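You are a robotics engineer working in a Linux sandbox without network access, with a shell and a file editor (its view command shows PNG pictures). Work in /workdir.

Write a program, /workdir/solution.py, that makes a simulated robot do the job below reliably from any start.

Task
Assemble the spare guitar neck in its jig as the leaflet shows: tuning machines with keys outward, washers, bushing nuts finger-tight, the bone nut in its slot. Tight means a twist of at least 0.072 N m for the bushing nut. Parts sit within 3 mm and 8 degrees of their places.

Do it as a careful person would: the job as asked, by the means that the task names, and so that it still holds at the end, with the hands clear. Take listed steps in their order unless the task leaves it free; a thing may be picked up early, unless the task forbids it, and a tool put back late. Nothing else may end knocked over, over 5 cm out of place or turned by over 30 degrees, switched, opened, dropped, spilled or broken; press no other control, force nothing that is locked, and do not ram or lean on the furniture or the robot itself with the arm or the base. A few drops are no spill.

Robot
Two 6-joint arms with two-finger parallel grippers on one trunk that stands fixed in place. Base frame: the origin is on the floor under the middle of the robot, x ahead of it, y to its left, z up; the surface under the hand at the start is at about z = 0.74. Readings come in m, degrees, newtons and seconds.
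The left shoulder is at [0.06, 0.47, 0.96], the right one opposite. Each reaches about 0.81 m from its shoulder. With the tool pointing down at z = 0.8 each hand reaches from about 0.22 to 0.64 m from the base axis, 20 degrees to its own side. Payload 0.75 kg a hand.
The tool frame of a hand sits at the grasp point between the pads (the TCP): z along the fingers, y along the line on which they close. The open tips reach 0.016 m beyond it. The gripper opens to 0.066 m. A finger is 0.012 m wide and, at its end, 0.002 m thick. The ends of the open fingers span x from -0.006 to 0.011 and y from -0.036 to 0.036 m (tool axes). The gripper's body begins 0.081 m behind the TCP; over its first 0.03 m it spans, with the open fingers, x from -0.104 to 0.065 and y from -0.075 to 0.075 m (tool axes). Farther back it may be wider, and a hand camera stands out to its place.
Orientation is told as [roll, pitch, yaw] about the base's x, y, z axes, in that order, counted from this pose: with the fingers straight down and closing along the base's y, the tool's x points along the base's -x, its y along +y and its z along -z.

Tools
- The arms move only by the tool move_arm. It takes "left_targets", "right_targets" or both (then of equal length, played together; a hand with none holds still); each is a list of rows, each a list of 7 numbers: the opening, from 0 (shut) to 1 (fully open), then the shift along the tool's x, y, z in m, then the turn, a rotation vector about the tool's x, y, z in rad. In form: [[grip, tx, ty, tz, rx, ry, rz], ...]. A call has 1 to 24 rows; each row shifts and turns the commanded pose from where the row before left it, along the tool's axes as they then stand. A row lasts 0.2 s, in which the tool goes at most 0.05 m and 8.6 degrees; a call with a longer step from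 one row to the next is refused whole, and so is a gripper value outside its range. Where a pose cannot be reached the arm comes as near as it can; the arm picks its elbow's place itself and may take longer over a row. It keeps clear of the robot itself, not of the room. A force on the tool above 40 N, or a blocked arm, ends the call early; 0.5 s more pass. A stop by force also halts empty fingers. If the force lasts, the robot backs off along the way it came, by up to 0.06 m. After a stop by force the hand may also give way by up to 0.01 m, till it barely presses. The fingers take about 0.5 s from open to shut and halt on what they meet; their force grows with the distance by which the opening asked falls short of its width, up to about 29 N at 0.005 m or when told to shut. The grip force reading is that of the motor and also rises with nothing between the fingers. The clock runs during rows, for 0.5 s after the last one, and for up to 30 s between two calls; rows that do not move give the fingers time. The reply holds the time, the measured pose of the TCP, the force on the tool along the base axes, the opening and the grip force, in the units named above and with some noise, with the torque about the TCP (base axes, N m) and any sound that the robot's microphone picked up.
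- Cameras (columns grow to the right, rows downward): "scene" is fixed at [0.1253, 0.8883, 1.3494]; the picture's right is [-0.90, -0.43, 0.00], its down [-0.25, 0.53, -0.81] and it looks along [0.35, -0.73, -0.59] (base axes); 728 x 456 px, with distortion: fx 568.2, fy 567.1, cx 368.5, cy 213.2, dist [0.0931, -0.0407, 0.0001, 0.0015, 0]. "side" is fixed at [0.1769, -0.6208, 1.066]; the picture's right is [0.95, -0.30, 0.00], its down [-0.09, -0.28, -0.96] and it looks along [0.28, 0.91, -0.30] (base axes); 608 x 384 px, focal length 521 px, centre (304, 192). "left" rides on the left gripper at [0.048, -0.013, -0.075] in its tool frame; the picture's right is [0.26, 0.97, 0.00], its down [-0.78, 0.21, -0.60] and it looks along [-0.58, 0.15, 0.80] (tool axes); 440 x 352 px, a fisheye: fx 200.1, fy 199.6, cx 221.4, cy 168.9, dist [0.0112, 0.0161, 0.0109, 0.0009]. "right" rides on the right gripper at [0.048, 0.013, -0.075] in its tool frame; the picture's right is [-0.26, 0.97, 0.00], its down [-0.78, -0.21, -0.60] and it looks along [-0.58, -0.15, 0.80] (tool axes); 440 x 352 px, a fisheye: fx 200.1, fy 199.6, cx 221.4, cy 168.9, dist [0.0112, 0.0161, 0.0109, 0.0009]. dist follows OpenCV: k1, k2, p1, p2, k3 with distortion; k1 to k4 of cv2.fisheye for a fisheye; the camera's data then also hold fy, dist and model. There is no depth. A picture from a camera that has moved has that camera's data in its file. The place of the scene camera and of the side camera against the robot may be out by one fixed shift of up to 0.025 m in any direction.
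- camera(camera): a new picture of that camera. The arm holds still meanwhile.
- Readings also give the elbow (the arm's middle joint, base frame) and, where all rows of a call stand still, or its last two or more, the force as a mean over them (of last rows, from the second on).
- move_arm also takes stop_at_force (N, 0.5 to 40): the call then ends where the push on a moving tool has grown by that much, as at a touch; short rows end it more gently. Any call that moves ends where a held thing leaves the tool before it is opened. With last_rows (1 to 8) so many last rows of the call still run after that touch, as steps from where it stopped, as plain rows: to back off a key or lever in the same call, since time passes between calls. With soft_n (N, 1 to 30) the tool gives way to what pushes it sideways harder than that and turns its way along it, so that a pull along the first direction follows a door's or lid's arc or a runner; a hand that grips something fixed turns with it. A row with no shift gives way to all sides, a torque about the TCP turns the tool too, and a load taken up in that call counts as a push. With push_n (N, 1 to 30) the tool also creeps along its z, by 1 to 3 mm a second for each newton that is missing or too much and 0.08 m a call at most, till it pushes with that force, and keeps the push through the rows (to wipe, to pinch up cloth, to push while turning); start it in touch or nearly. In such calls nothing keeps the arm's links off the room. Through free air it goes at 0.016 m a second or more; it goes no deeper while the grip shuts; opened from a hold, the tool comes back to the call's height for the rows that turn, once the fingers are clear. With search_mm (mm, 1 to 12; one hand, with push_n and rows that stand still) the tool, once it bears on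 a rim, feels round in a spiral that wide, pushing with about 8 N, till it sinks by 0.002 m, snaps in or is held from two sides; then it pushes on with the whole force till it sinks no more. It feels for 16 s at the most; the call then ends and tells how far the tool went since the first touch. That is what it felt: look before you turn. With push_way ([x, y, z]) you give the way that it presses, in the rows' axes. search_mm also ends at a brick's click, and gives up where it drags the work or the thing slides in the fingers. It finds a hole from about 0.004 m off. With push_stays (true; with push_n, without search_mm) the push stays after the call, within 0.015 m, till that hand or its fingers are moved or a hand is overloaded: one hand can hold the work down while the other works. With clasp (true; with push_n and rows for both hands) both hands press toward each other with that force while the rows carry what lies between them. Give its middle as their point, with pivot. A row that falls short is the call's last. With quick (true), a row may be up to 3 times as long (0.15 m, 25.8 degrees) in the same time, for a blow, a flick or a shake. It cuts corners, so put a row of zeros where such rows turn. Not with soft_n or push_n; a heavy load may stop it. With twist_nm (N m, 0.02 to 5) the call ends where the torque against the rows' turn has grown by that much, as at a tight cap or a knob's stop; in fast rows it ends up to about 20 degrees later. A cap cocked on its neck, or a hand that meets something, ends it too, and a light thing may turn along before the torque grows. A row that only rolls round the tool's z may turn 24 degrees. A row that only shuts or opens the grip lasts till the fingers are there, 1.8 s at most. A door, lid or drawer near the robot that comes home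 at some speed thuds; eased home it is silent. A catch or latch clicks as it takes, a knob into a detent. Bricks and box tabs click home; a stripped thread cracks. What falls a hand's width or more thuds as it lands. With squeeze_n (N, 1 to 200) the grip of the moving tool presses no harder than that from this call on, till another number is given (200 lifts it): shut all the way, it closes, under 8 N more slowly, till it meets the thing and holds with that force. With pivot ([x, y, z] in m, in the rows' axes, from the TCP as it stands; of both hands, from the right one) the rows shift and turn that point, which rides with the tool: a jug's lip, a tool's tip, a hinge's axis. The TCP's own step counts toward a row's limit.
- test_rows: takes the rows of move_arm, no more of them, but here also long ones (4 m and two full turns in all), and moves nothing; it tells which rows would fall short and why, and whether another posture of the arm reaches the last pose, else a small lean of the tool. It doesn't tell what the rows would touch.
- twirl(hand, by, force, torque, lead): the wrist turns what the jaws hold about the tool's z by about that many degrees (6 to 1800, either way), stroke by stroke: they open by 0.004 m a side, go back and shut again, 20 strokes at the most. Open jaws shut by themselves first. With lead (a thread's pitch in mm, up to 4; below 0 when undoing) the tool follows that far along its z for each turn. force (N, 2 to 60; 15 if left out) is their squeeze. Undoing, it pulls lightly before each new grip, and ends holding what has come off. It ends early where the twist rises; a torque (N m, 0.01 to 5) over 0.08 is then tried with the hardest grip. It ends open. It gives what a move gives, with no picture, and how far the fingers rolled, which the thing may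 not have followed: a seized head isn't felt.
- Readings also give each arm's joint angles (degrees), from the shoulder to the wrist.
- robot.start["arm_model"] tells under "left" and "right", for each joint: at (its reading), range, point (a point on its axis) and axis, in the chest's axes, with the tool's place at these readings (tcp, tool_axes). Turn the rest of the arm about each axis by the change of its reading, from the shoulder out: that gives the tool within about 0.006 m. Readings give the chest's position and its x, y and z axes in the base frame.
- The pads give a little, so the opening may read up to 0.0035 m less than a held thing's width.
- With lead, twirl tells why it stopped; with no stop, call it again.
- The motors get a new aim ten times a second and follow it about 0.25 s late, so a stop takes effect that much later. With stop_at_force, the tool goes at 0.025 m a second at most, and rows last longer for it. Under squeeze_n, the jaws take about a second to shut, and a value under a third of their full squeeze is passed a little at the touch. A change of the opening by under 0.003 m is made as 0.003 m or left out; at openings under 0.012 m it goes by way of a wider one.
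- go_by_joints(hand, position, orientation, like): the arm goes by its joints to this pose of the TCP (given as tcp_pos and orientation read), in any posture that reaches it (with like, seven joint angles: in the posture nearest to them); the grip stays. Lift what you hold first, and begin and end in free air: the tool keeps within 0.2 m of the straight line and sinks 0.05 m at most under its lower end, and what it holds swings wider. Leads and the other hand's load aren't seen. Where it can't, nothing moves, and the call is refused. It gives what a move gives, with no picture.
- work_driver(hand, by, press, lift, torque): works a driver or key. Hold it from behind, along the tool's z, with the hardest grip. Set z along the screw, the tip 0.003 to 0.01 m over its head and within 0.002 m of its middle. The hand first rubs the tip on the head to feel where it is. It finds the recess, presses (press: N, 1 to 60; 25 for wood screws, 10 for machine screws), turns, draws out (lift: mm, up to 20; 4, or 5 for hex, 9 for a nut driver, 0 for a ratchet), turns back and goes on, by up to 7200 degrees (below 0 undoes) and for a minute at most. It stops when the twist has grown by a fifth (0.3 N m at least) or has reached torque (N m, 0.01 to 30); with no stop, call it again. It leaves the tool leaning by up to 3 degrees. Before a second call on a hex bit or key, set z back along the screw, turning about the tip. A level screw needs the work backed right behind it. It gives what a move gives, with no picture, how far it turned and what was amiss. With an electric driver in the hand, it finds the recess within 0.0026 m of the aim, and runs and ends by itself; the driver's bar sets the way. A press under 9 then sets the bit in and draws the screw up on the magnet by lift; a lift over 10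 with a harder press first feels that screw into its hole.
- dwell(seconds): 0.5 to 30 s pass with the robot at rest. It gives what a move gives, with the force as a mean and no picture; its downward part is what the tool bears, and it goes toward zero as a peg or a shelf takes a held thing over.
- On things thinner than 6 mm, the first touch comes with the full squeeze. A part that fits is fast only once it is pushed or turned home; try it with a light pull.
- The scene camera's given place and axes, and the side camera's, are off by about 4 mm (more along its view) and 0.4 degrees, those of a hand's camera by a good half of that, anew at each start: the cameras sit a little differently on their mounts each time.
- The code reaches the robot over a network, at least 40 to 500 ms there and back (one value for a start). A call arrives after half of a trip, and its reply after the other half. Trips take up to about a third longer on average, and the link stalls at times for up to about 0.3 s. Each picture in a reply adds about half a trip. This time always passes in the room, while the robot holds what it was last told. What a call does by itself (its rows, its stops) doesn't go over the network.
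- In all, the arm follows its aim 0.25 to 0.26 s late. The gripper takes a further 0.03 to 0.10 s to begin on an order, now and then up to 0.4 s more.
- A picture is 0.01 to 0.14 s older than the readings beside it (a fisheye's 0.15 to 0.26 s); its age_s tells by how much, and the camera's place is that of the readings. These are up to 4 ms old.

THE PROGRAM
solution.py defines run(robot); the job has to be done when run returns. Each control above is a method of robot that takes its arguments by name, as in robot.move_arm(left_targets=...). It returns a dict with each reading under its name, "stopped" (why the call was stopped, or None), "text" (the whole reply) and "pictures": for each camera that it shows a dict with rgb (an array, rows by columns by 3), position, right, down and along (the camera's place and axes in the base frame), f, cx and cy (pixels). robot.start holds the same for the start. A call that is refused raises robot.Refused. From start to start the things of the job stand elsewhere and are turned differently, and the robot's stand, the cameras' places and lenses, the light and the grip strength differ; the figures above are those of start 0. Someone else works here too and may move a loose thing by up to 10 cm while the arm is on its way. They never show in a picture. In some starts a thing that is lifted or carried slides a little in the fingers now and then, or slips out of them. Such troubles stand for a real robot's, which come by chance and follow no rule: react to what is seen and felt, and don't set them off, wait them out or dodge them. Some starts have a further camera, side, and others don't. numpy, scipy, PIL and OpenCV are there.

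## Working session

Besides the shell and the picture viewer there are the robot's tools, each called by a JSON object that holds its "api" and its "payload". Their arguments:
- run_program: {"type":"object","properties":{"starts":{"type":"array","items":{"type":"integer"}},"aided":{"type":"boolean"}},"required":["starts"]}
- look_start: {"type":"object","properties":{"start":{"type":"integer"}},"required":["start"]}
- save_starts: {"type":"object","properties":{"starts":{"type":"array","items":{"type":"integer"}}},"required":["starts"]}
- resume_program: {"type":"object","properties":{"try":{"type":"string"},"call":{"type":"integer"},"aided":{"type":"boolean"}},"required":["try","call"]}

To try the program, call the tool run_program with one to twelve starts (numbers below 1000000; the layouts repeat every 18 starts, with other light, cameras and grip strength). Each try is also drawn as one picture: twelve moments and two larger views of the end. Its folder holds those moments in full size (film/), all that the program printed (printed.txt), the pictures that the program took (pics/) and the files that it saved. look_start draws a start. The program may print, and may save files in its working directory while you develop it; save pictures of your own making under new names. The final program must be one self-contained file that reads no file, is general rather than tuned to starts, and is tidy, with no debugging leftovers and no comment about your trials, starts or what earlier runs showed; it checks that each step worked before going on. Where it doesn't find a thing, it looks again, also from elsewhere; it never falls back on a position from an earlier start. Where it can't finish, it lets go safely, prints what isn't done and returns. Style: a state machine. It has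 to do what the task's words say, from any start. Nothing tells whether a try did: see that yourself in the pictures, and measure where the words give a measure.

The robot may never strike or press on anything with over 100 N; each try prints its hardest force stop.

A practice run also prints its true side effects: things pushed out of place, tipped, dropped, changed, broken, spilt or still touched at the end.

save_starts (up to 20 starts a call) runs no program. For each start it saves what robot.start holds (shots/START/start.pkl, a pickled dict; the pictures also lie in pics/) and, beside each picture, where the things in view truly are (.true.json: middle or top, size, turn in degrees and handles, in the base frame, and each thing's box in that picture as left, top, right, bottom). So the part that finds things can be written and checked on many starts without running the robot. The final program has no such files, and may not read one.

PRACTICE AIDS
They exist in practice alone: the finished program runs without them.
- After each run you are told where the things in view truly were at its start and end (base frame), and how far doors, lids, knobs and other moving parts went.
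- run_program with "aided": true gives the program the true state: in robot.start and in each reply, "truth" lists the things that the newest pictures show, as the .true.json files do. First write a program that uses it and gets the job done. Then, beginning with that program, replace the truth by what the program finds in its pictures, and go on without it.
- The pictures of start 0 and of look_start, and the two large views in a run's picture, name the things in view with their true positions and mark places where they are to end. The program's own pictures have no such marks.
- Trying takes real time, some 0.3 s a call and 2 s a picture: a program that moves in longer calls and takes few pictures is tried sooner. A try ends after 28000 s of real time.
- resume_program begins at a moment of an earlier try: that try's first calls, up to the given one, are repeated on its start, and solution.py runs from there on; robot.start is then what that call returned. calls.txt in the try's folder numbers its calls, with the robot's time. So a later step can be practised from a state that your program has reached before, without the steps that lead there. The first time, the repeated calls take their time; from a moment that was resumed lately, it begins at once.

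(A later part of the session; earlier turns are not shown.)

{"api": "run_program", "payload": {"starts": [18,19,22,23,24,25,26,27,29,30,31,32], "aided": true}}

```text
start 18: the program ran to its end; ended at 3322 s after 1707 calls; force stops 0; side effects: none; picture: runs/057_start18/film.png
truly, at the start (base frame, m): guitar neck middle [0.633, 0.215, 0.775], turned -90.0 degrees; tuning machine middle [0.39, 0.483, 0.76], turned 97.0 degrees; washer middle [0.383, 0.117, 0.749], turned -96.0 degrees; tuning machine middle [0.358, 0.346, 0.76], turned -98.0 degrees; washer middle [0.375, 0.076, 0.749], turned -71.0 degrees; tuning machine middle [0.436, 0.217, 0.76], turned 27.0 degrees; washer middle [0.403, 0.043, 0.757], turned -90.0 degrees; tuning machine middle [0.403, 0.398, 0.76], turned -80.0 degrees; washer middle [0.403, 0.007, 0.757], turned -90.0 degrees; tuning machine middle [0.433, 0.559, 0.76], turned -110.0 degrees; washer middle [0.363, -0.029, 0.749], turned -91.0 degrees; tuning machine middle [0.347, 0.27, 0.76], turned -62.0 degrees; washer middle [0.403, -0.065, 0.757], turned -90.0 degrees; bone nut middle [0.383, -0.103, 0.76], turned -90.0 degrees; bushing nut middle [0.364, 0.44, 0.746], turned 124.0 degrees; bushing nut middle [0.604, 0.255, 0.746], turned -33.0 degrees
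truly, at the end (base frame, m): guitar neck middle [0.516, 0.215, 0.783], turned -90.0 degrees; tuning machine middle [0.554, -0.065, 0.78], turned -91.0 degrees; washer middle [0.494, 0.015, 0.786], turned -163.0 degrees; tuning machine middle [0.48, -0.025, 0.78], turned 89.0 degrees; washer middle [0.54, 0.015, 0.786], turned -136.0 degrees; tuning machine middle [0.554, 0.015, 0.78], turned -90.0 degrees; washer middle [0.54, -0.025, 0.786], turned -92.0 degrees; tuning machine middle [0.48, -0.064, 0.78], turned 89.0 degrees; washer middle [0.54, -0.065, 0.786], turned -113.0 degrees; tuning machine middle [0.554, -0.025, 0.78], turned -90.0 degrees; washer middle [0.493, -0.065, 0.786], turned -118.0 degrees; tuning machine middle [0.48, 0.015, 0.78], turned 89.0 degrees; washer middle [0.494, -0.025, 0.786], turned -110.0 degrees; bone nut middle [0.383, -0.103, 0.76], turned -90.0 degrees; bushing nut middle [0.54, 0.015, 0.785], turned 139.0 degrees; bushing nut middle [0.494, -0.025, 0.785], turned -64.0 degrees
machines: a tuning machine is not where it was
machines: stopped in row 17 (left hand): the held thing left the tool; the commanded pose is now the measured one
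washers: stopped in row 19 (left hand): the held thing left the tool; the commanded pose is now the measured one
washers: the fingers have missed a washer
washers: the fingers have missed a washer
washers: no loose washer is in sight
wall clock cap
Not done: a bone nut is not in its slot

start 19: the program ran to its end; ended at 3277 s after 1552 calls; force stops 0; side effects: none; picture: runs/057_start19/film.png
truly, at the start (base frame, m): guitar neck middle [0.633, 0.215, 0.775], turned -90.0 degrees; tuning machine middle [0.374, 0.491, 0.76], turned -99.0 degrees; washer middle [0.407, 0.128, 0.749], turned -88.0 degrees; tuning machine middle [0.338, 0.353, 0.76], turned 160.0 degrees; washer middle [0.382, 0.087, 0.749], turned -95.0 degrees; tuning machine middle [0.407, 0.416, 0.76], turned 86.0 degrees; washer middle [0.376, 0.044, 0.749], turned -96.0 degrees; tuning machine middle [0.398, 0.328, 0.76], turned -163.0 degrees; washer middle [0.372, -0.011, 0.749], turned -92.0 degrees; tuning machine middle [0.366, 0.255, 0.76], turned -134.0 degrees; washer middle [0.417, -0.026, 0.749], turned -90.0 degrees; tuning machine middle [0.461, 0.479, 0.76], turned -169.0 degrees; washer middle [0.377, -0.071, 0.749], turned -81.0 degrees; bone nut middle [0.383, -0.103, 0.76], turned -90.0 degrees; bushing nut middle [0.458, 0.282, 0.746], turned 149.0 degrees; bushing nut middle [0.58, 0.096, 0.746], turned -104.0 degrees
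truly, at the end (base frame, m): guitar neck middle [0.518, 0.215, 0.783], turned -90.0 degrees; tuning machine middle [0.554, -0.065, 0.78], turned -91.0 degrees; tuning machine middle [0.48, -0.025, 0.78], turned 89.0 degrees; washer middle [0.54, 0.015, 0.786], turned -137.0 degrees; tuning machine middle [0.554, 0.015, 0.781], turned -91.0 degrees; tuning machine middle [0.48, 0.015, 0.78], turned 89.0 degrees; tuning machine middle [0.48, -0.064, 0.78], turned 89.0 degrees; tuning machine middle [0.554, -0.025, 0.781], turned -90.0 degrees; bone nut middle [0.383, -0.103, 0.76], turned -90.0 degrees; bushing nut middle [0.494, -0.025, 0.785], turned 25.0 degrees; bushing nut middle [0.494, 0.015, 0.785], turned -154.0 degrees; bushing nut middle [0.54, 0.015, 0.785], turned -24.0 degrees; bushing nut middle [0.494, -0.065, 0.785], turned -152.0 degrees; bushing nut middle [0.54, -0.025, 0.785], turned 96.0 degrees
nuts: no bushing nut can be brought to its place
nuts: no loose bushing nut is in sight
nuts: no bushing nut can be brought to its place
nuts: no loose bushing nut is in sight
nuts: a bushing nut is not where it was
nuts: no loose bushing nut is in sight
Not done: a bushing nut is not tight
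Not done: a bone nut is not in its slot

start 22: the program ran to its end; ended at 3062 s after 1509 calls; force stops 0; side effects: none; picture: runs/057_start22/film.png
truly, at the start (base frame, m): guitar neck middle [0.633, 0.215, 0.775], turned -90.0 degrees; tuning machine middle [0.401, 0.576, 0.76], turned 65.0 degrees; washer middle [0.385, 0.115, 0.749], turned -91.0 degrees; tuning machine middle [0.368, 0.233, 0.76], turned -128.0 degrees; washer middle [0.403, 0.079, 0.757], turned -90.0 degrees; tuning machine middle [0.449, 0.151, 0.76], turned -149.0 degrees; washer middle [0.368, 0.043, 0.754], turned -97.0 degrees; tuning machine middle [0.374, 0.295, 0.76], turned -91.0 degrees; washer middle [0.374, 0.005, 0.749], turned -80.0 degrees; tuning machine middle [0.452, 0.487, 0.76], turned -48.0 degrees; washer middle [0.389, -0.028, 0.749], turned -88.0 degrees; tuning machine middle [0.438, 0.343, 0.76], turned 14.0 degrees; washer middle [0.37, -0.064, 0.753], turned -84.0 degrees; bone nut middle [0.383, -0.103, 0.76], turned -90.0 degrees; bushing nut middle [0.442, 0.391, 0.746], turned 173.0 degrees; bushing nut middle [0.504, -0.163, 0.746], turned -18.0 degrees
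truly, at the end (base frame, m): guitar neck middle [0.517, 0.215, 0.783], turned -90.0 degrees; tuning machine middle [0.554, -0.025, 0.78], turned -90.0 degrees; washer middle [0.494, 0.015, 0.786], turned -143.0 degrees; tuning machine middle [0.48, 0.015, 0.78], turned 89.0 degrees; washer middle [0.54, -0.065, 0.786], turned -122.0 degrees; tuning machine middle [0.48, -0.065, 0.78], turned 89.0 degrees; washer middle [0.54, 0.015, 0.786], turned -132.0 degrees; tuning machine middle [0.48, -0.025, 0.78], turned 89.0 degrees; washer middle [0.494, -0.025, 0.786], turned -43.0 degrees; tuning machine middle [0.554, -0.065, 0.78], turned -91.0 degrees; washer middle [0.494, -0.065, 0.786], turned -91.0 degrees; tuning machine middle [0.554, 0.015, 0.78], turned -91.0 degrees; washer middle [0.54, -0.025, 0.786], turned -47.0 degrees; bone nut middle [0.383, -0.103, 0.76], turned -90.0 degrees; bushing nut middle [0.54, 0.015, 0.785], turned 142.0 degrees; bushing nut middle [0.54, -0.065, 0.785], turned -76.0 degrees
nuts: a bushing nut does not run down its thread
wall clock cap
Not done: a bone nut is not in its slot

start 23: the program ran to its end; ended at 1710 s after 1191 calls; force stops 0; side effects: none; picture: runs/057_start23/film.png
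truly, at the start (base frame, m): guitar neck middle [0.533, 0.115, 0.775], turned -90.0 degrees; tuning machine middle [0.33, 0.478, 0.76], turned -96.0 degrees; washer middle [0.284, 0.026, 0.749], turned -83.0 degrees; tuning machine middle [0.256, 0.248, 0.76], turned 80.0 degrees; washer middle [0.279, -0.012, 0.749], turned -98.0 degrees; tuning machine middle [0.352, 0.238, 0.76], turned 43.0 degrees; washer middle [0.316, -0.043, 0.749], turned -92.0 degrees; tuning machine middle [0.244, 0.38, 0.76], turned 63.0 degrees; washer middle [0.282, -0.087, 0.749], turned -103.0 degrees; tuning machine middle [0.239, 0.116, 0.76], turned -135.0 degrees; washer middle [0.286, -0.124, 0.749], turned -84.0 degrees; tuning machine middle [0.323, 0.099, 0.76], turned -112.0 degrees; washer middle [0.273, -0.162, 0.749], turned -88.0 degrees; bone nut middle [0.283, -0.203, 0.76], turned -90.0 degrees; bushing nut middle [0.469, 0.01, 0.746], turned 115.0 degrees; bushing nut middle [0.269, -0.229, 0.754], turned -174.0 degrees
truly, at the end (base frame, m): guitar neck middle [0.418, 0.115, 0.783], turned -90.0 degrees; tuning machine middle [0.454, -0.125, 0.78], turned -90.0 degrees; washer middle [0.44, -0.165, 0.786], turned -164.0 degrees; tuning machine middle [0.38, -0.085, 0.78], turned 89.0 degrees; washer middle [0.441, -0.086, 0.786], turned -77.0 degrees; tuning machine middle [0.38, -0.165, 0.78], turned 90.0 degrees; tuning machine middle [0.454, -0.165, 0.78], turned -90.0 degrees; washer middle [0.441, -0.124, 0.786], turned -61.0 degrees; tuning machine middle [0.454, -0.085, 0.78], turned -90.0 degrees; washer middle [0.394, -0.125, 0.786], turned -39.0 degrees; tuning machine middle [0.38, -0.125, 0.78], turned 89.0 degrees; washer middle [0.393, -0.164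, 0.786], turned -93.0 degrees; bone nut middle [0.283, -0.203, 0.76], turned -90.0 degrees; bushing nut middle [0.351, 0.013, 0.746], turned 65.0 degrees; bushing nut middle [0.269, -0.229, 0.754], turned -174.0 degrees; bushing nut middle [0.345, 0.052, 0.746], turned 61.0 degrees
machines: no tuning machine can be brought to its place
neck: a tuning machine does not stand flat in its pocket
machines: a bushing nut is not where it was
washers: no washer can be brought to its place
washers: no washer can be brought to its place
washers: no loose washer is in sight
washers: no washer can be brought to its place
washers: no loose washer is in sight
washers: no washer can be brought to its place
Not done: a washer is not on its post
Not done: a bushing nut is not tight
Not done: a bushing nut is not tight
Not done: a bushing nut is not tight
Not done: a bushing nut is not tight
Not done: a bushing nut is not tight
Not done: a bushing nut is not tight
Not done: a bone nut is not in its slot

start 24: the program ran to its end; ended at 1279 s after 815 calls; force stops 0; side effects: none; picture: runs/057_start24/film.png
truly, at the start (base frame, m): guitar neck middle [0.633, 0.215, 0.775], turned -90.0 degrees; tuning machine middle [0.372, 0.468, 0.76], turned -98.0 degrees; washer middle [0.37, 0.115, 0.753], turned -90.0 degrees; tuning machine middle [0.41, 0.291, 0.76], turned 37.0 degrees; washer middle [0.374, 0.076, 0.749], turned -75.0 degrees; tuning machine middle [0.388, 0.395, 0.76], turned -100.0 degrees; washer middle [0.403, 0.043, 0.757], turned -90.0 degrees; tuning machine middle [0.446, 0.374, 0.76], turned -3.0 degrees; washer middle [0.403, 0.007, 0.757], turned -90.0 degrees; tuning machine middle [0.333, 0.245, 0.76], turned 16.0 degrees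; washer middle [0.388, -0.025, 0.749], turned -88.0 degrees; tuning machine middle [0.41, 0.214, 0.76], turned -90.0 degrees; washer middle [0.403, -0.065, 0.757], turned -90.0 degrees; bone nut middle [0.383, -0.103, 0.76], turned -90.0 degrees; bushing nut middle [0.608, 0.09, 0.746], turned -145.0 degrees; bushing nut middle [0.501, -0.13, 0.746], turned 82.0 degrees
truly, at the end (base frame, m): guitar neck middle [0.633, 0.215, 0.775], turned -90.0 degrees; tuning machine middle [0.445, -0.136, 0.76], turned 147.0 degrees; washer middle [0.37, 0.115, 0.753], turned -90.0 degrees; tuning machine middle [0.48, 0.015, 0.78], turned 90.0 degrees; washer middle [0.374, 0.076, 0.749], turned -75.0 degrees; tuning machine middle [0.555, -0.065, 0.78], turned -90.0 degrees; washer middle [0.403, 0.043, 0.757], turned -90.0 degrees; tuning machine middle [0.48, -0.065, 0.78], turned 90.0 degrees; washer middle [0.403, 0.007, 0.757], turned -90.0 degrees; tuning machine middle [0.554, 0.015, 0.78], turned -90.0 degrees; washer middle [0.388, -0.025, 0.749], turned -88.0 degrees; tuning machine middle [0.48, -0.025, 0.78], turned 90.0 degrees; washer middle [0.403, -0.065, 0.757], turned -90.0 degrees; bone nut middle [0.383, -0.103, 0.76], turned -90.0 degrees; bushing nut middle [0.608, 0.09, 0.746], turned -145.0 degrees; bushing nut middle [0.501, -0.13, 0.746], turned 82.0 degrees
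neck: a tuning machine does not stand flat in its pocket
machines: no tuning machine can be brought to its place
machines: no tuning machine can be brought to its place
machines: a tuning machine is not in sight
machines: no tuning machine can be brought to its place
machines: a tuning machine is not in sight
Not done: a tuning machine is not in its pocket
Not done: the neck is not in the jig
Not done: a washer is not on its post
Not done: a washer is not on its post
Not done: a washer is not on its post
Not done: a washer is not on its post
Not done: a washer is not on its post
Not done: a washer is not on its post
Not done: a bushing nut is not tight
Not done: a bushing nut is not tight
Not done: a bushing nut is not tight
Not done: a bushing nut is not tight
Not done: a bushing nut is not tight
Not done: a bushing nut is not tight
Not done: a bone nut is not in its slot

start 25: the program ran to its end; ended at 3319 s after 1808 calls; force stops 1, the hardest at 40 N; side effects: none; picture: runs/057_start25/film.png
truly, at the start (base frame, m): guitar neck middle [0.633, 0.215, 0.775], turned -90.0 degrees; tuning machine middle [0.422, 0.442, 0.76], turned 97.0 degrees; washer middle [0.378, 0.119, 0.749], turned -95.0 degrees; tuning machine middle [0.416, 0.359, 0.76], turned -131.0 degrees; washer middle [0.415, 0.077, 0.753], turned -92.0 degrees; tuning machine middle [0.391, 0.517, 0.76], turned 130.0 degrees; washer middle [0.375, 0.086, 0.749], turned -77.0 degrees; tuning machine middle [0.446, 0.537, 0.76], turned -2.0 degrees; washer middle [0.375, 0.004, 0.749], turned -103.0 degrees; tuning machine middle [0.4, 0.263, 0.76], turned 43.0 degrees; washer middle [0.403, -0.029, 0.757], turned -90.0 degrees; tuning machine middle [0.45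, 0.026, 0.76], turned 73.0 degrees; washer middle [0.416, -0.061, 0.749], turned -91.0 degrees; bone nut middle [0.383, -0.103, 0.76], turned -90.0 degrees; bushing nut middle [0.374, -0.055, 0.754], turned 89.0 degrees; bushing nut middle [0.348, 0.348, 0.746], turned 157.0 degrees
truly, at the end (base frame, m): guitar neck middle [0.516, 0.215, 0.783], turned -90.0 degrees; tuning machine middle [0.48, -0.065, 0.78], turned 89.0 degrees; washer middle [0.494, 0.015, 0.786], turned -155.0 degrees; tuning machine middle [0.48, -0.025, 0.78], turned 89.0 degrees; washer middle [0.54, 0.015, 0.786], turned 172.0 degrees; tuning machine middle [0.554, -0.025, 0.78], turned -90.0 degrees; washer middle [0.494, -0.025, 0.786], turned -147.0 degrees; tuning machine middle [0.554, -0.065, 0.781], turned -91.0 degrees; washer middle [0.54, -0.065, 0.786], turned -73.0 degrees; tuning machine middle [0.554, 0.014, 0.781], turned -91.0 degrees; washer middle [0.538, -0.025, 0.786], turned -105.0 degrees; tuning machine middle [0.48, 0.015, 0.78], turned 89.0 degrees; washer middle [0.494, -0.065, 0.786], turned -75.0 degrees; bone nut middle [0.383, -0.103, 0.76], turned -93.0 degrees; bushing nut middle [0.494, -0.065, 0.785], turned 36.0 degrees; bushing nut middle [0.494, -0.025, 0.785], turned 129.0 degrees
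machines: the fingers have missed a bushing nut
machines: a tuning machine does not stand flat in its pocket
machines: the fingers have lost a tuning machine
machines: the fingers have lost a tuning machine
nuts: no bushing nut can be brought to its place
nuts: no bushing nut can be brought to its place
nuts: no bushing nut can be brought to its place
nuts: a bushing nut is not where it was
nuts: no bushing nut can be brought to its place
nuts: no loose bushing nut is in sight
nuts: no bushing nut can be brought to its place
nuts: the fingers have missed a bushing nut
wall clock cap
Not done: a bushing nut is not tight
Not done: a bone nut is not in its slot

start 26: the program ran to its end; ended at 3322 s after 1648 calls; force stops 0; side effects: none; picture: runs/057_start26/film.png
truly, at the start (base frame, m): guitar neck middle [0.583, 0.115, 0.775], turned -90.0 degrees; tuning machine middle [0.312, 0.288, 0.76], turned -155.0 degrees; washer middle [0.318, -0.011, 0.749], turned -86.0 degrees; tuning machine middle [0.374, 0.444, 0.76], turned 46.0 degrees; washer middle [0.321, -0.049, 0.749], turned -85.0 degrees; tuning machine middle [0.33, 0.369, 0.76], turned 160.0 degrees; washer middle [0.353, -0.057, 0.757], turned -90.0 degrees; tuning machine middle [0.319, 0.175, 0.76], turned -75.0 degrees; washer middle [0.335, -0.091, 0.749], turned -85.0 degrees; tuning machine middle [0.395, 0.152, 0.76], turned -24.0 degrees; washer middle [0.321, -0.146, 0.749], turned -99.0 degrees; tuning machine middle [0.326, 0.1, 0.76], turned -138.0 degrees; washer middle [0.365, -0.158, 0.749], turned -88.0 degrees; bone nut middle [0.333, -0.203, 0.76], turned -90.0 degrees; bushing nut middle [0.537, 0.246, 0.746], turned 31.0 degrees; bushing nut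 middle [0.4, -0.055, 0.746], turned -107.0 degrees
truly, at the end (base frame, m): guitar neck middle [0.468, 0.115, 0.783], turned -90.0 degrees; tuning machine middle [0.504, -0.165, 0.78], turned -90.0 degrees; washer middle [0.49, -0.085, 0.786], turned -132.0 degrees; tuning machine middle [0.504, -0.085, 0.781], turned -91.0 degrees; washer middle [0.49, -0.125, 0.786], turned -100.0 degrees; tuning machine middle [0.504, -0.125, 0.781], turned -90.0 degrees; washer middle [0.444, -0.165, 0.786], turned -76.0 degrees; tuning machine middle [0.43, -0.085, 0.78], turned 89.0 degrees; washer middle [0.491, -0.164, 0.786], turned -47.0 degrees; tuning machine middle [0.43, -0.125, 0.78], turned 89.0 degrees; washer middle [0.444, -0.085, 0.786], turned -155.0 degrees; tuning machine middle [0.43, -0.164, 0.78], turned 89.0 degrees; washer middle [0.444, -0.125, 0.786], turned -63.0 degrees; bone nut middle [0.333, -0.203, 0.76], turned -90.0 degrees; bushing nut middle [0.537, 0.246, 0.746], turned 31.0 degrees; bushing nut middle [0.49, -0.125, 0.785], turned -114.0 degrees
machines: a tuning machine is not where it was
washers: the fingers have lost a washer
nuts: a bushing nut does not run down its thread
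nuts: stopped in row 18 (left hand): the held thing left the tool; the commanded pose is now the measured one
wall clock cap
Not done: a bushing nut is not tight
Not done: a bone nut is not in its slot

start 27: the program ran to its end; ended at 3540 s after 1506 calls; force stops 0; side effects: none; picture: runs/057_start27/film.png
truly, at the start (base frame, m): guitar neck middle [0.633, 0.215, 0.775], turned -90.0 degrees; tuning machine middle [0.406, 0.526, 0.76], turned 86.0 degrees; washer middle [0.413, 0.128, 0.749], turned -89.0 degrees; tuning machine middle [0.364, 0.388, 0.76], turned -116.0 degrees; washer middle [0.383, 0.093, 0.749], turned -89.0 degrees; tuning machine middle [0.436, 0.369, 0.76], turned -20.0 degrees; washer middle [0.403, 0.043, 0.757], turned -90.0 degrees; tuning machine middle [0.369, 0.269, 0.76], turned -69.0 degrees; washer middle [0.389, 0.005, 0.749], turned -76.0 degrees; tuning machine middle [0.388, 0.448, 0.76], turned -59.0 degrees; washer middle [0.403, -0.029, 0.757], turned -90.0 degrees; tuning machine middle [0.441, 0.19, 0.76], turned -167.0 degrees; washer middle [0.403, -0.065, 0.757], turned -90.0 degrees; bone nut middle [0.383, -0.103, 0.76], turned -90.0 degrees; bushing nut middle [0.423, 0.258, 0.746], turned -6.0 degrees; bushing nut middle [0.569, 0.131, 0.746], turned 50.0 degrees
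truly, at the end (base frame, m): guitar neck middle [0.518, 0.215, 0.783], turned -90.0 degrees; tuning machine middle [0.554, -0.025, 0.781], turned -90.0 degrees; washer middle [0.494, 0.015, 0.786], turned -25.0 degrees; tuning machine middle [0.48, -0.064, 0.78], turned 88.0 degrees; washer middle [0.494, -0.025, 0.786], turned -127.0 degrees; tuning machine middle [0.554, 0.015, 0.781], turned -91.0 degrees; washer middle [0.54, -0.025, 0.786], turned -91.0 degrees; tuning machine middle [0.48, -0.025, 0.78], turned 89.0 degrees; washer middle [0.494, -0.065, 0.786], turned -47.0 degrees; tuning machine middle [0.554, -0.065, 0.78], turned -91.0 degrees; washer middle [0.54, 0.015, 0.786], turned -80.0 degrees; tuning machine middle [0.48, 0.015, 0.78], turned 89.0 degrees; washer middle [0.542, -0.064, 0.786], turned -96.0 degrees; bone nut middle [0.383, -0.103, 0.76], turned -90.0 degrees; bushing nut middle [0.54, 0.015, 0.785], turned -24.0 degrees; bushing nut middle [0.59, 0.039, 0.746], turned 139.0 degrees
machines: a bushing nut is not where it was
machines: the fingers have missed a bushing nut
machines: a tuning machine is not where it was
machines: a tuning machine is not in sight
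wall clock cap
Not done: a bushing nut is not tight
Not done: a bone nut is not in its slot

start 29: the program ran to its end; ended at 3207 s after 1451 calls; force stops 1, the hardest at 40 N; side effects: none; picture: runs/057_start29/film.png
truly, at the start (base frame, m): guitar neck middle [0.633, 0.215, 0.775], turned -90.0 degrees; tuning machine middle [0.408, 0.401, 0.76], turned 125.0 degrees; washer middle [0.374, 0.122, 0.749], turned -97.0 degrees; tuning machine middle [0.406, 0.533, 0.76], turned -68.0 degrees; washer middle [0.403, 0.079, 0.757], turned -90.0 degrees; tuning machine middle [0.453, 0.106, 0.76], turned -131.0 degrees; washer middle [0.374, 0.045, 0.749], turned -98.0 degrees; tuning machine middle [0.448, 0.315, 0.76], turned -88.0 degrees; washer middle [0.403, 0.007, 0.757], turned -90.0 degrees; tuning machine middle [0.342, 0.329, 0.76], turned 19.0 degrees; washer middle [0.38, -0.025, 0.749], turned -95.0 degrees; tuning machine middle [0.35, 0.212, 0.76], turned 92.0 degrees; washer middle [0.417, -0.065, 0.749], turned -86.0 degrees; bone nut middle [0.383, -0.103, 0.76], turned -90.0 degrees; bushing nut middle [0.59, 0.294, 0.746], turned -108.0 degrees; bushing nut middle [0.327, 0.172, 0.746], turned 99.0 degrees
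truly, at the end (base frame, m): guitar neck middle [0.518, 0.215, 0.783], turned -90.0 degrees; tuning machine middle [0.48, 0.015, 0.78], turned 89.0 degrees; washer middle [0.494, -0.025, 0.786], turned 173.0 degrees; tuning machine middle [0.554, -0.065, 0.78], turned -91.0 degrees; washer middle [0.494, 0.015, 0.786], turned -144.0 degrees; tuning machine middle [0.554, -0.025, 0.781], turned -90.0 degrees; washer middle [0.54, -0.025, 0.786], turned 75.0 degrees; tuning machine middle [0.48, -0.025, 0.78], turned 89.0 degrees; washer middle [0.54, 0.015, 0.786], turned -98.0 degrees; tuning machine middle [0.48, -0.064, 0.78], turned 88.0 degrees; washer middle [0.494, -0.065, 0.786], turned 113.0 degrees; tuning machine middle [0.554, 0.015, 0.781], turned -91.0 degrees; washer middle [0.542, -0.065, 0.786], turned -28.0 degrees; bone nut middle [0.383, -0.103, 0.76], turned -90.0 degrees; bushing nut middle [0.494, 0.015, 0.785], turned -109.0 degrees; bushing nut middle [0.494, -0.065, 0.785], turned -125.0 degrees
washers: the fingers have missed a washer
nuts: stopped in row 21 (left hand): the held thing left the tool; the commanded pose is now the measured one
wall clock cap
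Not done: a bushing nut is not tight
Not done: a bone nut is not in its slot

start 30: the program ran to its end; ended at 3215 s after 1626 calls; force stops 0; side effects: none; picture: runs/057_start30/film.png
truly, at the start (base frame, m): guitar neck middle [0.633, 0.215, 0.775], turned -90.0 degrees; tuning machine middle [0.349, 0.547, 0.76], turned -159.0 degrees; washer middle [0.406, 0.128, 0.749], turned -99.0 degrees; tuning machine middle [0.378, 0.429, 0.76], turned 170.0 degrees; washer middle [0.384, 0.093, 0.749], turned -99.0 degrees; tuning machine middle [0.427, 0.509, 0.76], turned -51.0 degrees; washer middle [0.378, 0.042, 0.749], turned -64.0 degrees; tuning machine middle [0.418, 0.276, 0.76], turned -39.0 degrees; washer middle [0.391, 0.008, 0.753], turned -97.0 degrees; tuning machine middle [0.339, 0.342, 0.76], turned -32.0 degrees; washer middle [0.403, -0.029, 0.757], turned -90.0 degrees; tuning machine middle [0.462, 0.11, 0.76], turned -180.0 degrees; washer middle [0.377, -0.068, 0.749], turned -59.0 degrees; bone nut middle [0.383, -0.103, 0.76], turned -90.0 degrees; bushing nut middle [0.589, 0.363, 0.746], turned 70.0 degrees; bushing nut middle [0.421, 0.192, 0.746], turned 21.0 degrees
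truly, at the end (base frame, m): guitar neck middle [0.518, 0.215, 0.783], turned -90.0 degrees; tuning machine middle [0.554, -0.065, 0.78], turned -91.0 degrees; washer middle [0.494, 0.016, 0.786], turned -50.0 degrees; tuning machine middle [0.48, 0.015, 0.78], turned 89.0 degrees; washer middle [0.541, 0.015, 0.786], turned -77.0 degrees; tuning machine middle [0.48, -0.065, 0.78], turned 90.0 degrees; washer middle [0.494, -0.024, 0.786], turned -90.0 degrees; tuning machine middle [0.554, 0.015, 0.78], turned -91.0 degrees; washer middle [0.54, -0.025, 0.786], turned 115.0 degrees; tuning machine middle [0.48, -0.025, 0.78], turned 89.0 degrees; washer middle [0.54, -0.065, 0.786], turned -107.0 degrees; tuning machine middle [0.554, -0.025, 0.78], turned -90.0 degrees; washer middle [0.494, -0.065, 0.786], turned -15.0 degrees; bone nut middle [0.383, -0.103, 0.76], turned -90.0 degrees; bushing nut middle [0.54, 0.015, 0.785], turned 88.0 degrees; bushing nut middle [0.421, 0.192, 0.746], turned 21.0 degrees
machines: a tuning machine is not where it was
nuts: a bushing nut does not run down its thread
nuts: a bushing nut does not run down its thread
wall clock cap
Not done: a bushing nut is not tight
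Not done: a bushing nut is not tight
Not done: a bushing nut is not tight
Not done: a bone nut is not in its slot

start 31: the program ran to its end; ended at 3303 s after 1435 calls; force stops 0; side effects: none; picture: runs/057_start31/film.png
truly, at the start (base frame, m): guitar neck middle [0.583, 0.115, 0.775], turned -90.0 degrees; tuning machine middle [0.34, 0.323, 0.76], turned 84.0 degrees; washer middle [0.364, 0.018, 0.753], turned -84.0 degrees; tuning machine middle [0.319, 0.394, 0.76], turned -53.0 degrees; washer middle [0.353, -0.021, 0.757], turned -90.0 degrees; tuning machine middle [0.293, 0.243, 0.76], turned -87.0 degrees; washer middle [0.326, -0.056, 0.749], turned -107.0 degrees; tuning machine middle [0.406, 0.277, 0.76], turned 163.0 degrees; washer middle [0.353, -0.093, 0.757], turned -90.0 degrees; tuning machine middle [0.314, 0.139, 0.76], turned 100.0 degrees; washer middle [0.353, -0.129, 0.757], turned -90.0 degrees; tuning machine middle [0.401, -0.141, 0.76], turned 131.0 degrees; washer middle [0.327, -0.167, 0.749], turned -91.0 degrees; bone nut middle [0.333, -0.203, 0.76], turned -90.0 degrees; bushing nut middle [0.535, 0.158, 0.746], turned 179.0 degrees; bushing nut middle [0.395, 0.044, 0.746], turned -138.0 degrees
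truly, at the end (base frame, m): guitar neck middle [0.466, 0.115, 0.783], turned -90.0 degrees; tuning machine middle [0.504, -0.125, 0.78], turned -90.0 degrees; washer middle [0.444, -0.085, 0.786], turned -170.0 degrees; tuning machine middle [0.504, -0.085, 0.78], turned -91.0 degrees; washer middle [0.446, -0.165, 0.786], turned -107.0 degrees; tuning machine middle [0.43, -0.085, 0.781], turned 89.0 degrees; washer middle [0.49, -0.085, 0.786], turned -152.0 degrees; tuning machine middle [0.504, -0.165, 0.78], turned -91.0 degrees; washer middle [0.49, -0.125, 0.786], turned -136.0 degrees; tuning machine middle [0.43, -0.165, 0.78], turned 90.0 degrees; washer middle [0.444, -0.125, 0.786], turned -94.0 degrees; tuning machine middle [0.43, -0.125, 0.781], turned 89.0 degrees; washer middle [0.49, -0.165, 0.786], turned -46.0 degrees; bone nut middle [0.333, -0.203, 0.76], turned -90.0 degrees; bushing nut middle [0.535, 0.158, 0.746], turned 179.0 degrees; bushing nut middle [0.444, -0.125, 0.785], turned -133.0 degrees
nuts: a bushing nut does not run down its thread
nuts: a bushing nut does not run down its thread
nuts: a bushing nut does not run down its thread
wall clock cap
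Not done: a bushing nut is not tight
Not done: a bone nut is not in its slot

start 32: the program ran to its end; ended at 3123 s after 1677 calls; force stops 2, the hardest at 46 N; side effects: none; picture: runs/057_start32/film.png
truly, at the start (base frame, m): guitar neck middle [0.633, 0.215, 0.775], turned -90.0 degrees; tuning machine middle [0.433, 0.46, 0.76], turned 154.0 degrees; washer middle [0.391, 0.126, 0.749], turned -86.0 degrees; tuning machine middle [0.361, 0.498, 0.76], turned 17.0 degrees; washer middle [0.378, 0.09, 0.749], turned -105.0 degrees; tuning machine middle [0.352, 0.355, 0.76], turned -81.0 degrees; washer middle [0.389, 0.047, 0.749], turned -93.0 degrees; tuning machine middle [0.427, 0.321, 0.76], turned 121.0 degrees; washer middle [0.414, 0.006, 0.753], turned -88.0 degrees; tuning machine middle [0.391, 0.257, 0.76], turned -97.0 degrees; washer middle [0.38, -0.026, 0.749], turned -100.0 degrees; tuning machine middle [0.434, 0.168, 0.76], turned 97.0 degrees; washer middle [0.38, -0.065, 0.749], turned -87.0 degrees; bone nut middle [0.383, -0.103, 0.76], turned -90.0 degrees; bushing nut middle [0.587, 0.323, 0.746], turned -137.0 degrees; bushing nut middle [0.404, 0.219, 0.746], turned -59.0 degrees
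truly, at the end (base frame, m): guitar neck middle [0.518, 0.215, 0.783], turned -90.0 degrees; tuning machine middle [0.554, -0.025, 0.781], turned -90.0 degrees; tuning machine middle [0.554, 0.015, 0.781], turned -91.0 degrees; tuning machine middle [0.554, -0.065, 0.78], turned -90.0 degrees; tuning machine middle [0.48, -0.065, 0.78], turned 89.0 degrees; tuning machine middle [0.48, -0.025, 0.78], turned 89.0 degrees; washer middle [0.539, -0.064, 0.786], turned -88.0 degrees; tuning machine middle [0.48, 0.015, 0.78], turned 89.0 degrees; washer middle [0.494, -0.065, 0.786], turned -151.0 degrees; bone nut middle [0.383, -0.103, 0.76], turned -90.0 degrees; bushing nut middle [0.54, -0.025, 0.785], turned 81.0 degrees; bushing nut middle [0.54, 0.015, 0.785], turned -94.0 degrees; bushing nut middle [0.583, -0.077, 0.746], turned 81.0 degrees; bushing nut middle [0.494, 0.015, 0.785], turned 28.0 degrees; bushing nut middle [0.494, -0.065, 0.785], turned 47.0 degrees; bushing nut middle [0.494, -0.025, 0.785], turned 170.0 degrees
nuts: row 1 steps farther than a row can; nothing moved
recover: stopped in row 2 (left hand): the force on the tool passed its limit at 46 N (the readings are from after the stop); the commanded pose is now the measured one
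nuts: a bushing nut has missed its post
nuts: no bushing nut can be brought to its place
nuts: no bushing nut can be brought to its place
nuts: no bushing nut can be brought to its place
nuts: no loose bushing nut is in sight
nuts: a bushing nut is not where it was
nuts: no loose bushing nut is in sight
Not done: a bushing nut is not tight
Not done: a bone nut is not in its slot
```

```bash
cd /workdir; for d in runs/057_*; do echo "== $d"; grep -h "TROUBLE" $d/debug.txt | cut -c1-100 | sed 's/TROUBLE //; s/Trouble//'; grep "== state" $d/debug.txt | awk '{print $5,$NF}' | tr -d "',"| awk '$1!=p && ($1=="machines"&&!m++||$1=="neck"||$1=="washers"&&!w++||$1=="nuts"&&!n++){printf "%s %s; ",$1,$2} {p=$1}'; echo; done
```

```text
== runs/057_start18
160 machines ('a tuning machine is not where it was')
325 machines Stopped('stopped in row 17 (left hand): the held thing left the tool; the comma
677 washers Stopped('stopped in row 19 (left hand): the held thing left the tool; the comman
731 washers ('the fingers have missed a washer')
757 washers ('the fingers have missed a washer')
807 washers Missing('no loose washer is in sight')
machines t=98; washers t=1013; nuts t=1696; 
== runs/057_start19
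1363 nuts ('no bushing nut can be brought to its place')
1385 nuts Missing('no loose bushing nut is in sight')
1445 nuts ('no bushing nut can be brought to its place')
1465 nuts Missing('no loose bushing nut is in sight')
1528 nuts ('a bushing nut is not where it was')
1549 nuts Missing('no loose bushing nut is in sight')
machines t=109; washers t=872; nuts t=1481; 
== runs/057_start22
1126 nuts ('a bushing nut does not run down its thread')
machines t=97; washers t=774; nuts t=1305; 
== runs/057_start23
523 machines ('no tuning machine can be brought to its place')
565 neck ('a tuning machine does not stand flat in its pocket')
606 machines ('a bushing nut is not where it was')
1020 washers ('no washer can be brought to its place')
1030 washers ('no washer can be brought to its place')
1050 washers Missing('no loose washer is in sight')
1109 washers ('no washer can be brought to its place')
1128 washers Missing('no loose washer is in sight')
1188 washers ('no washer can be brought to its place')
machines t=93; washers t=1184; 
== runs/057_start24
335 neck ('a tuning machine does not stand flat in its pocket')
453 machines ('no tuning machine can be brought to its place')
582 machines ('no tuning machine can be brought to its place')
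603 machines Missing('a tuning machine is not in sight')
791 machines ('no tuning machine can be brought to its place')
812 machines Missing('a tuning machine is not in sight')
machines t=103; 
== runs/057_start25
95 machines ('the fingers have missed a bushing nut')
249 machines ('a tuning machine does not stand flat in its pocket')
288 machines ('the fingers have lost a tuning machine')
362 machines ('the fingers have lost a tuning machine')
1402 nuts ('no bushing nut can be brought to its place')
1409 nuts ('no bushing nut can be brought to its place')
1428 nuts ('no bushing nut can be brought to its place')
1453 nuts ('a bushing nut is not where it was')
1666 nuts ('no bushing nut can be brought to its place')
1684 nuts Missing('no loose bushing nut is in sight')
1744 nuts ('no bushing nut can be brought to its place')
1787 nuts ('the fingers have missed a bushing nut')
machines t=97; washers t=1003; nuts t=1559; 
== runs/057_start26
197 machines ('a tuning machine is not where it was')
726 washers ('the fingers have lost a washer')
1009 nuts ('a bushing nut does not run down its thread')
1261 nuts Stopped('stopped in row 18 (left hand): the held thing left the tool; the commande
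machines t=99; washers t=994; nuts t=1564; 
== runs/057_start27
67 machines ('a bushing nut is not where it was')
110 machines ('the fingers have missed a bushing nut')
193 machines ('a tuning machine is not where it was')
216 machines Missing('a tuning machine is not in sight')
machines t=118; washers t=1224; nuts t=1816; 
== runs/057_start29
462 washers ('the fingers have missed a washer')
784 nuts Stopped('stopped in row 21 (left hand): the held thing left the tool; the commanded
machines t=110; washers t=820; nuts t=1474; 
== runs/057_start30
381 machines ('a tuning machine is not where it was')
1250 nuts ('a bushing nut does not run down its thread')
1562 nuts ('a bushing nut does not run down its thread')
machines t=112; washers t=1036; nuts t=1657; 
== runs/057_start31
926 nuts ('a bushing nut does not run down its thread')
1025 nuts ('a bushing nut does not run down its thread')
1177 nuts ('a bushing nut does not run down its thread')
machines t=114; washers t=909; nuts t=1559; 
== runs/057_start32
866 nuts Refused('row 1 steps farther than a row can; nothing moved')
871 recover Stopped('stopped in row 2 (left hand): the force on the tool passed its limit at
888 nuts ('a bushing nut has missed its post')
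1532 nuts ('no bushing nut can be brought to its place')
1555 nuts ('no bushing nut can be brought to its place')
1574 nuts ('no bushing nut can be brought to its place')
1590 nuts Missing('no loose bushing nut is in sight')
1652 nuts ('a bushing nut is not where it was')
1673 nuts Missing('no loose bushing nut is in sight')
machines t=96; washers t=756; nuts t=1296; 
```

```bash
cd /workdir; for d in runs/057_*; do echo "== $d"; awk '/ swing /{sw=sw" "$4} / tighten /{printf "%s %s%s %s lean %s swing%s: ",$1,$3,$4,$5,$6,sw; sw=""; h=""} / height /{h=h" "$3} / stroke /{n=$3; w=$4; f=$6} /== state/{if(n){print n,"w",w,"f",f,"|",h; n=0; h=""}} /TROUBLE/{}' $d/debug.txt | cut -c1-170; done
```

```text
== runs/057_start18
920 (23.0,40.0) left lean 24 swing -0.4: 37 w 11.2 f 2 |  -1.8 -2.3 -3.1 -4.0 -4.5 -5.4 -5.3
1046 (23.0,0.0) right lean 20 swing -0.7: 37 w 10.9 f 2 |  -1.2 -1.7 -2.9 -3.5 -4.1 -4.5 -4.9
1172 (23.0,-40.0) right lean 12 swing -0.5: 38 w 10.9 f 2 |  -1.0 -1.8 -2.5 -3.5 -7.3 -5.1 -7.7
1317 (-23.0,40.0) left lean 12 swing -0.4: 38 w 10.9 f 2 |  -1.8 -2.1 -3.0 -3.3 -4.6 -5.4 -5.4
1449 (-23.0,0.0) right lean 10 swing -0.2: 38 w 10.9 f 2 |  -1.9 -2.2 -3.8 -3.4 -4.7 -5.2 -5.4
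1584 (-23.0,-40.0) right lean 2 swing -2.3: 39 w 10.9 f 2 |  -0.8 -2.2 -2.4 -2.8 -7.3 -4.5 -3.7
== runs/057_start19
690 (23.0,40.0) left lean 22 swing -1.3: 38 w 11.0 f 2 |  -1.6 -2.4 -3.5 -4.2 -4.5 -5.5 -4.8
827 (23.0,0.0) right lean 22 swing 0.1: 44 w 11.2 f 2 |  -1.4 -2.4 -3.5 -3.5 -4.4 -4.7 -5.1 -5.2
966 (-23.0,40.0) left lean 12 swing -0.6: 38 w 11.0 f 2 |  -1.5 -2.8 -3.5 -4.9 -5.0 -5.7 -5.6
1118 (-23.0,0.0) right lean 10 swing -0.2: 38 w 10.8 f 2 |  -2.3 -2.1 -3.0 -4.2 -5.2 -4.8 -5.1
1264 (-23.0,-40.0) right lean 2 swing -0.3: 37 w 11.0 f 2 |  -1.7 -2.4 -2.7 -5.4 -4.4 -5.5 -5.6
== runs/057_start22
669 (23.0,-40.0) right lean 10 swing -0.4: 38 w 10.8 f 2 |  -1.7 -2.3 -2.5 -3.8 -4.2 -7.0 -5.8
799 (-23.0,40.0) left lean 12 swing -0.9: 38 w 10.9 f 2 |  -2.0 -1.9 -2.9 -3.6 -4.6 -5.0 -9.0
942 (-23.0,0.0) right lean 10 swing -1.2: 38 w 10.9 f 2 |  -2.0 -2.5 -3.9 -4.1 -4.6 -5.6 -5.5
1076 (-23.0,-40.0) right lean 0 swing -2.4: 18 w 10.3 f 0 |  -0.9 -1.3 -2.4
1130 (-23.0,-40.0) right lean 0 swing: 21 w 10.9 f 2 |  -2.8 -3.9 -4.3 -3.8
1227 (23.0,40.0) left lean 22 swing -0.3: 41 w 10.9 f 2 |  -1.8 -2.3 -2.9 -3.7 -3.8 -5.2 -5.0
1398 (23.0,0.0) right lean 20 swing -0.8: 38 w 10.6 f 2 |  -1.5 -2.4 -2.5 -4.3 -4.4 -5.2 -5.1
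== runs/057_start23
== runs/057_start24
== runs/057_start25
810 (23.0,-40.0) right lean 14 swing -0.9: 40 w 11.0 f 2 |  -1.5 -3.1 -3.4 -4.8 -5.2 -6.2 -6.5
976 (-23.0,40.0) left lean 12 swing -0.3: 38 w 11.0 f 2 |  -1.0 -1.9 -5.3 -5.9 -5.2 -5.6 -5.0
1123 (-23.0,0.0) right lean 12 swing -0.5: 39 w 11.0 f 2 |  -1.7 -2.8 -3.8 -4.1 -5.0 -5.9 -6.2
1284 (-23.0,-40.0) right lean 2 swing -1.7: 40 w 11.2 f 2 |  -0.7 -1.6 -1.9 -3.1 -4.0 -5.1 -4.7
1549 (23.0,40.0) left lean 22 swing -1.3: 40 w 10.8 f 2 |  -1.6 -1.8 -3.2 -4.0 -4.2 -4.4 -4.6
== runs/057_start26
758 (23.0,40.0) right lean 0 swing -1.1: 39 w 10.8 f 2 |  -1.7 -1.9 -3.0 -5.9 -6.4 -5.5 -5.9
906 (23.0,0.0) right lean 0 swing -1.4: 38 w 10.8 f 2 |  -0.4 -1.9 -2.7 -4.1 -3.8 -3.4 -3.0
1016 (23.0,0.0) right lean 0 swing: 24 w 11.3 f 2 |  -4.0 -4.1 -4.2 -3.8
1268 (-23.0,40.0) right lean 0 swing 4.7: 39 w 10.6 f 2 |  -1.3 -1.7 -3.5 -3.5 -4.7 -4.6 -4.9
1407 (-23.0,0.0) right lean 0 swing -1.6: 38 w 11.0 f 2 |  -0.3 -2.0 -1.7 -2.6 -3.3 -4.8 -4.5
1543 (-23.0,-40.0) right lean 0 swing -1.6: 38 w 10.6 f 2 |  -0.1 -1.3 -2.0 -2.5 -4.1 -5.0 -4.5
== runs/057_start27
797 (23.0,40.0) left lean 22 swing -0.4: 38 w 11.1 f 2 |  -1.8 -2.5 -3.6 -4.2 -4.8 -5.3 -6.1
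927 (23.0,0.0) right lean 20 swing -1.6: 38 w 11.1 f 2 |  -1.6 -4.9 -2.6 -3.7 -4.4 -5.1 -4.5
1058 (-23.0,40.0) left lean 12 swing -1.2: 38 w 11.1 f 2 |  -1.9 -2.6 -4.0 -4.7 -5.5 -6.5 -6.2
1205 (-23.0,0.0) right lean 10 swing -1.1: 38 w 11.1 f 2 |  -1.8 -2.3 -3.1 -3.5 -4.3 -4.9 -5.0
1403 (-23.0,-40.0) right lean 2 swing -1.0: 40 w 11.1 f 2 |  -0.5 -1.3 -2.3 -2.3 -3.6 -4.8 -4.0
== runs/057_start29
651 (23.0,40.0) left lean 24 swing -1.1: 38 w 11.0 f 2 |  -1.9 -2.3 -3.1 -4.0 -4.6 -5.4 -5.0
791 (23.0,0.0) right lean 20 swing 4.5: 39 w 11.0 f 2 |  -1.5 -1.9 -2.8 -3.4 -4.1 -4.8 -4.9
935 (-23.0,40.0) left lean 14 swing 0.3: 38 w 11.0 f 2 |  -1.5 -2.4 -3.5 -5.8 -7.3 -5.1 -6.5
1135 (-23.0,0.0) right lean 10 swing -0.4: 39 w 11.0 f 2 |  -1.6 -2.5 -2.9 -4.1 -3.2 -4.6 -4.9
1324 (-23.0,-40.0) right lean 0 swing -0.4: 42 w 11.0 f 2 |  -0.3 -1.5 -1.3 -2.4 -3.3 -3.2 -4.5
== runs/057_start30
739 (23.0,40.0) left lean 24 swing 1.5 1.7 1.5 1.5: 38 w 10.9 f 2 |  -1.7 -2.4 -3.0 -4.1 -4.1 -5.3 -5.4
880 (23.0,0.0) right lean 22 swing -0.6: 72 w 10.9 f 0 |  -1.3 -2.6 -3.2 -3.7 -4.4 -4.8 -5.3 -4.8 -4.9 -4.6 -4.8 -5.0
1254 (23.0,0.0) right lean 22 swing: 25 w 11.2 f 2 |  -5.2 -4.7 -5.1 -4.9 -4.8
1514 (23.0,-40.0) right lean 12 swing -0.4: 18 w 10.1 f 0 |  -1.5 -2.0 -2.3
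1566 (23.0,-40.0) right lean 12 swing: 20 w 10.9 f 2 |  -3.7 -4.7 -4.8 -4.4
== runs/057_start31
661 (23.0,40.0) right lean 0 swing -0.8: 39 w 11.1 f 2 |  -0.7 -1.7 -2.4 -2.5 -6.8 -6.9 -4.5
820 (23.0,0.0) right lean 0 swing -2.0: 36 w 10.3 f 0 |  -0.7 -1.5 -4.8 -3.5 -5.0 -3.0
930 (23.0,0.0) right lean 0 swing: 3 w 11.1 f 2 |  -5.7
977 (23.0,-40.0) right lean 0 swing -1.7: 18 w 10.3 f 0 |  -0.3 -0.6 -0.3
1032 (23.0,-40.0) right lean 0 swing: 20 w 10.9 f 2 |  -2.5 -4.0 -4.1 -4.2
1129 (-23.0,40.0) right lean 0 swing -0.7: 18 w 10.3 f 0 |  -0.9 -2.5 -2.5
1184 (-23.0,40.0) right lean 0 swing: 20 w 10.9 f 2 |  -4.4 -4.7 -5.0 -4.5
1333 (-23.0,0.0) right lean 0 swing -2.0: 38 w 11.1 f 2 |  -1.6 -2.0 -2.5 -4.3 -3.7 -3.8 -3.6
== runs/057_start32
661 (23.0,40.0) left lean 24 swing -0.7: 38 w 10.9 f 2 |  -1.4 -2.5 -2.3 -4.1 -4.8 -5.1 -6.0
881 (23.0,0.0) right lean 22 swing: 922 (-23.0,40.0) left lean 14 swing -1.3: 38 w 10.9 f 2 |  -1.8 -2.6 -3.5 -4.9 -4.8 -5.7 -6.1
1062 (-23.0,0.0) right lean 10 swing -0.9: 38 w 10.9 f 2 |  -1.7 -2.5 -2.5 -3.2 -4.6 -4.5 -5.2
1193 (-23.0,-40.0) right lean 2 swing -1.8: 39 w 10.9 f 2 |  -0.5 -1.1 -2.8 -2.5 -3.2 -4.5 -4.5
1423 (23.0,0.0) right lean 22 swing -0.3: 41 w 10.9 f 2 |  -0.5 -1.5 -2.3 -3.1 -3.9 -4.7 -10.2
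```

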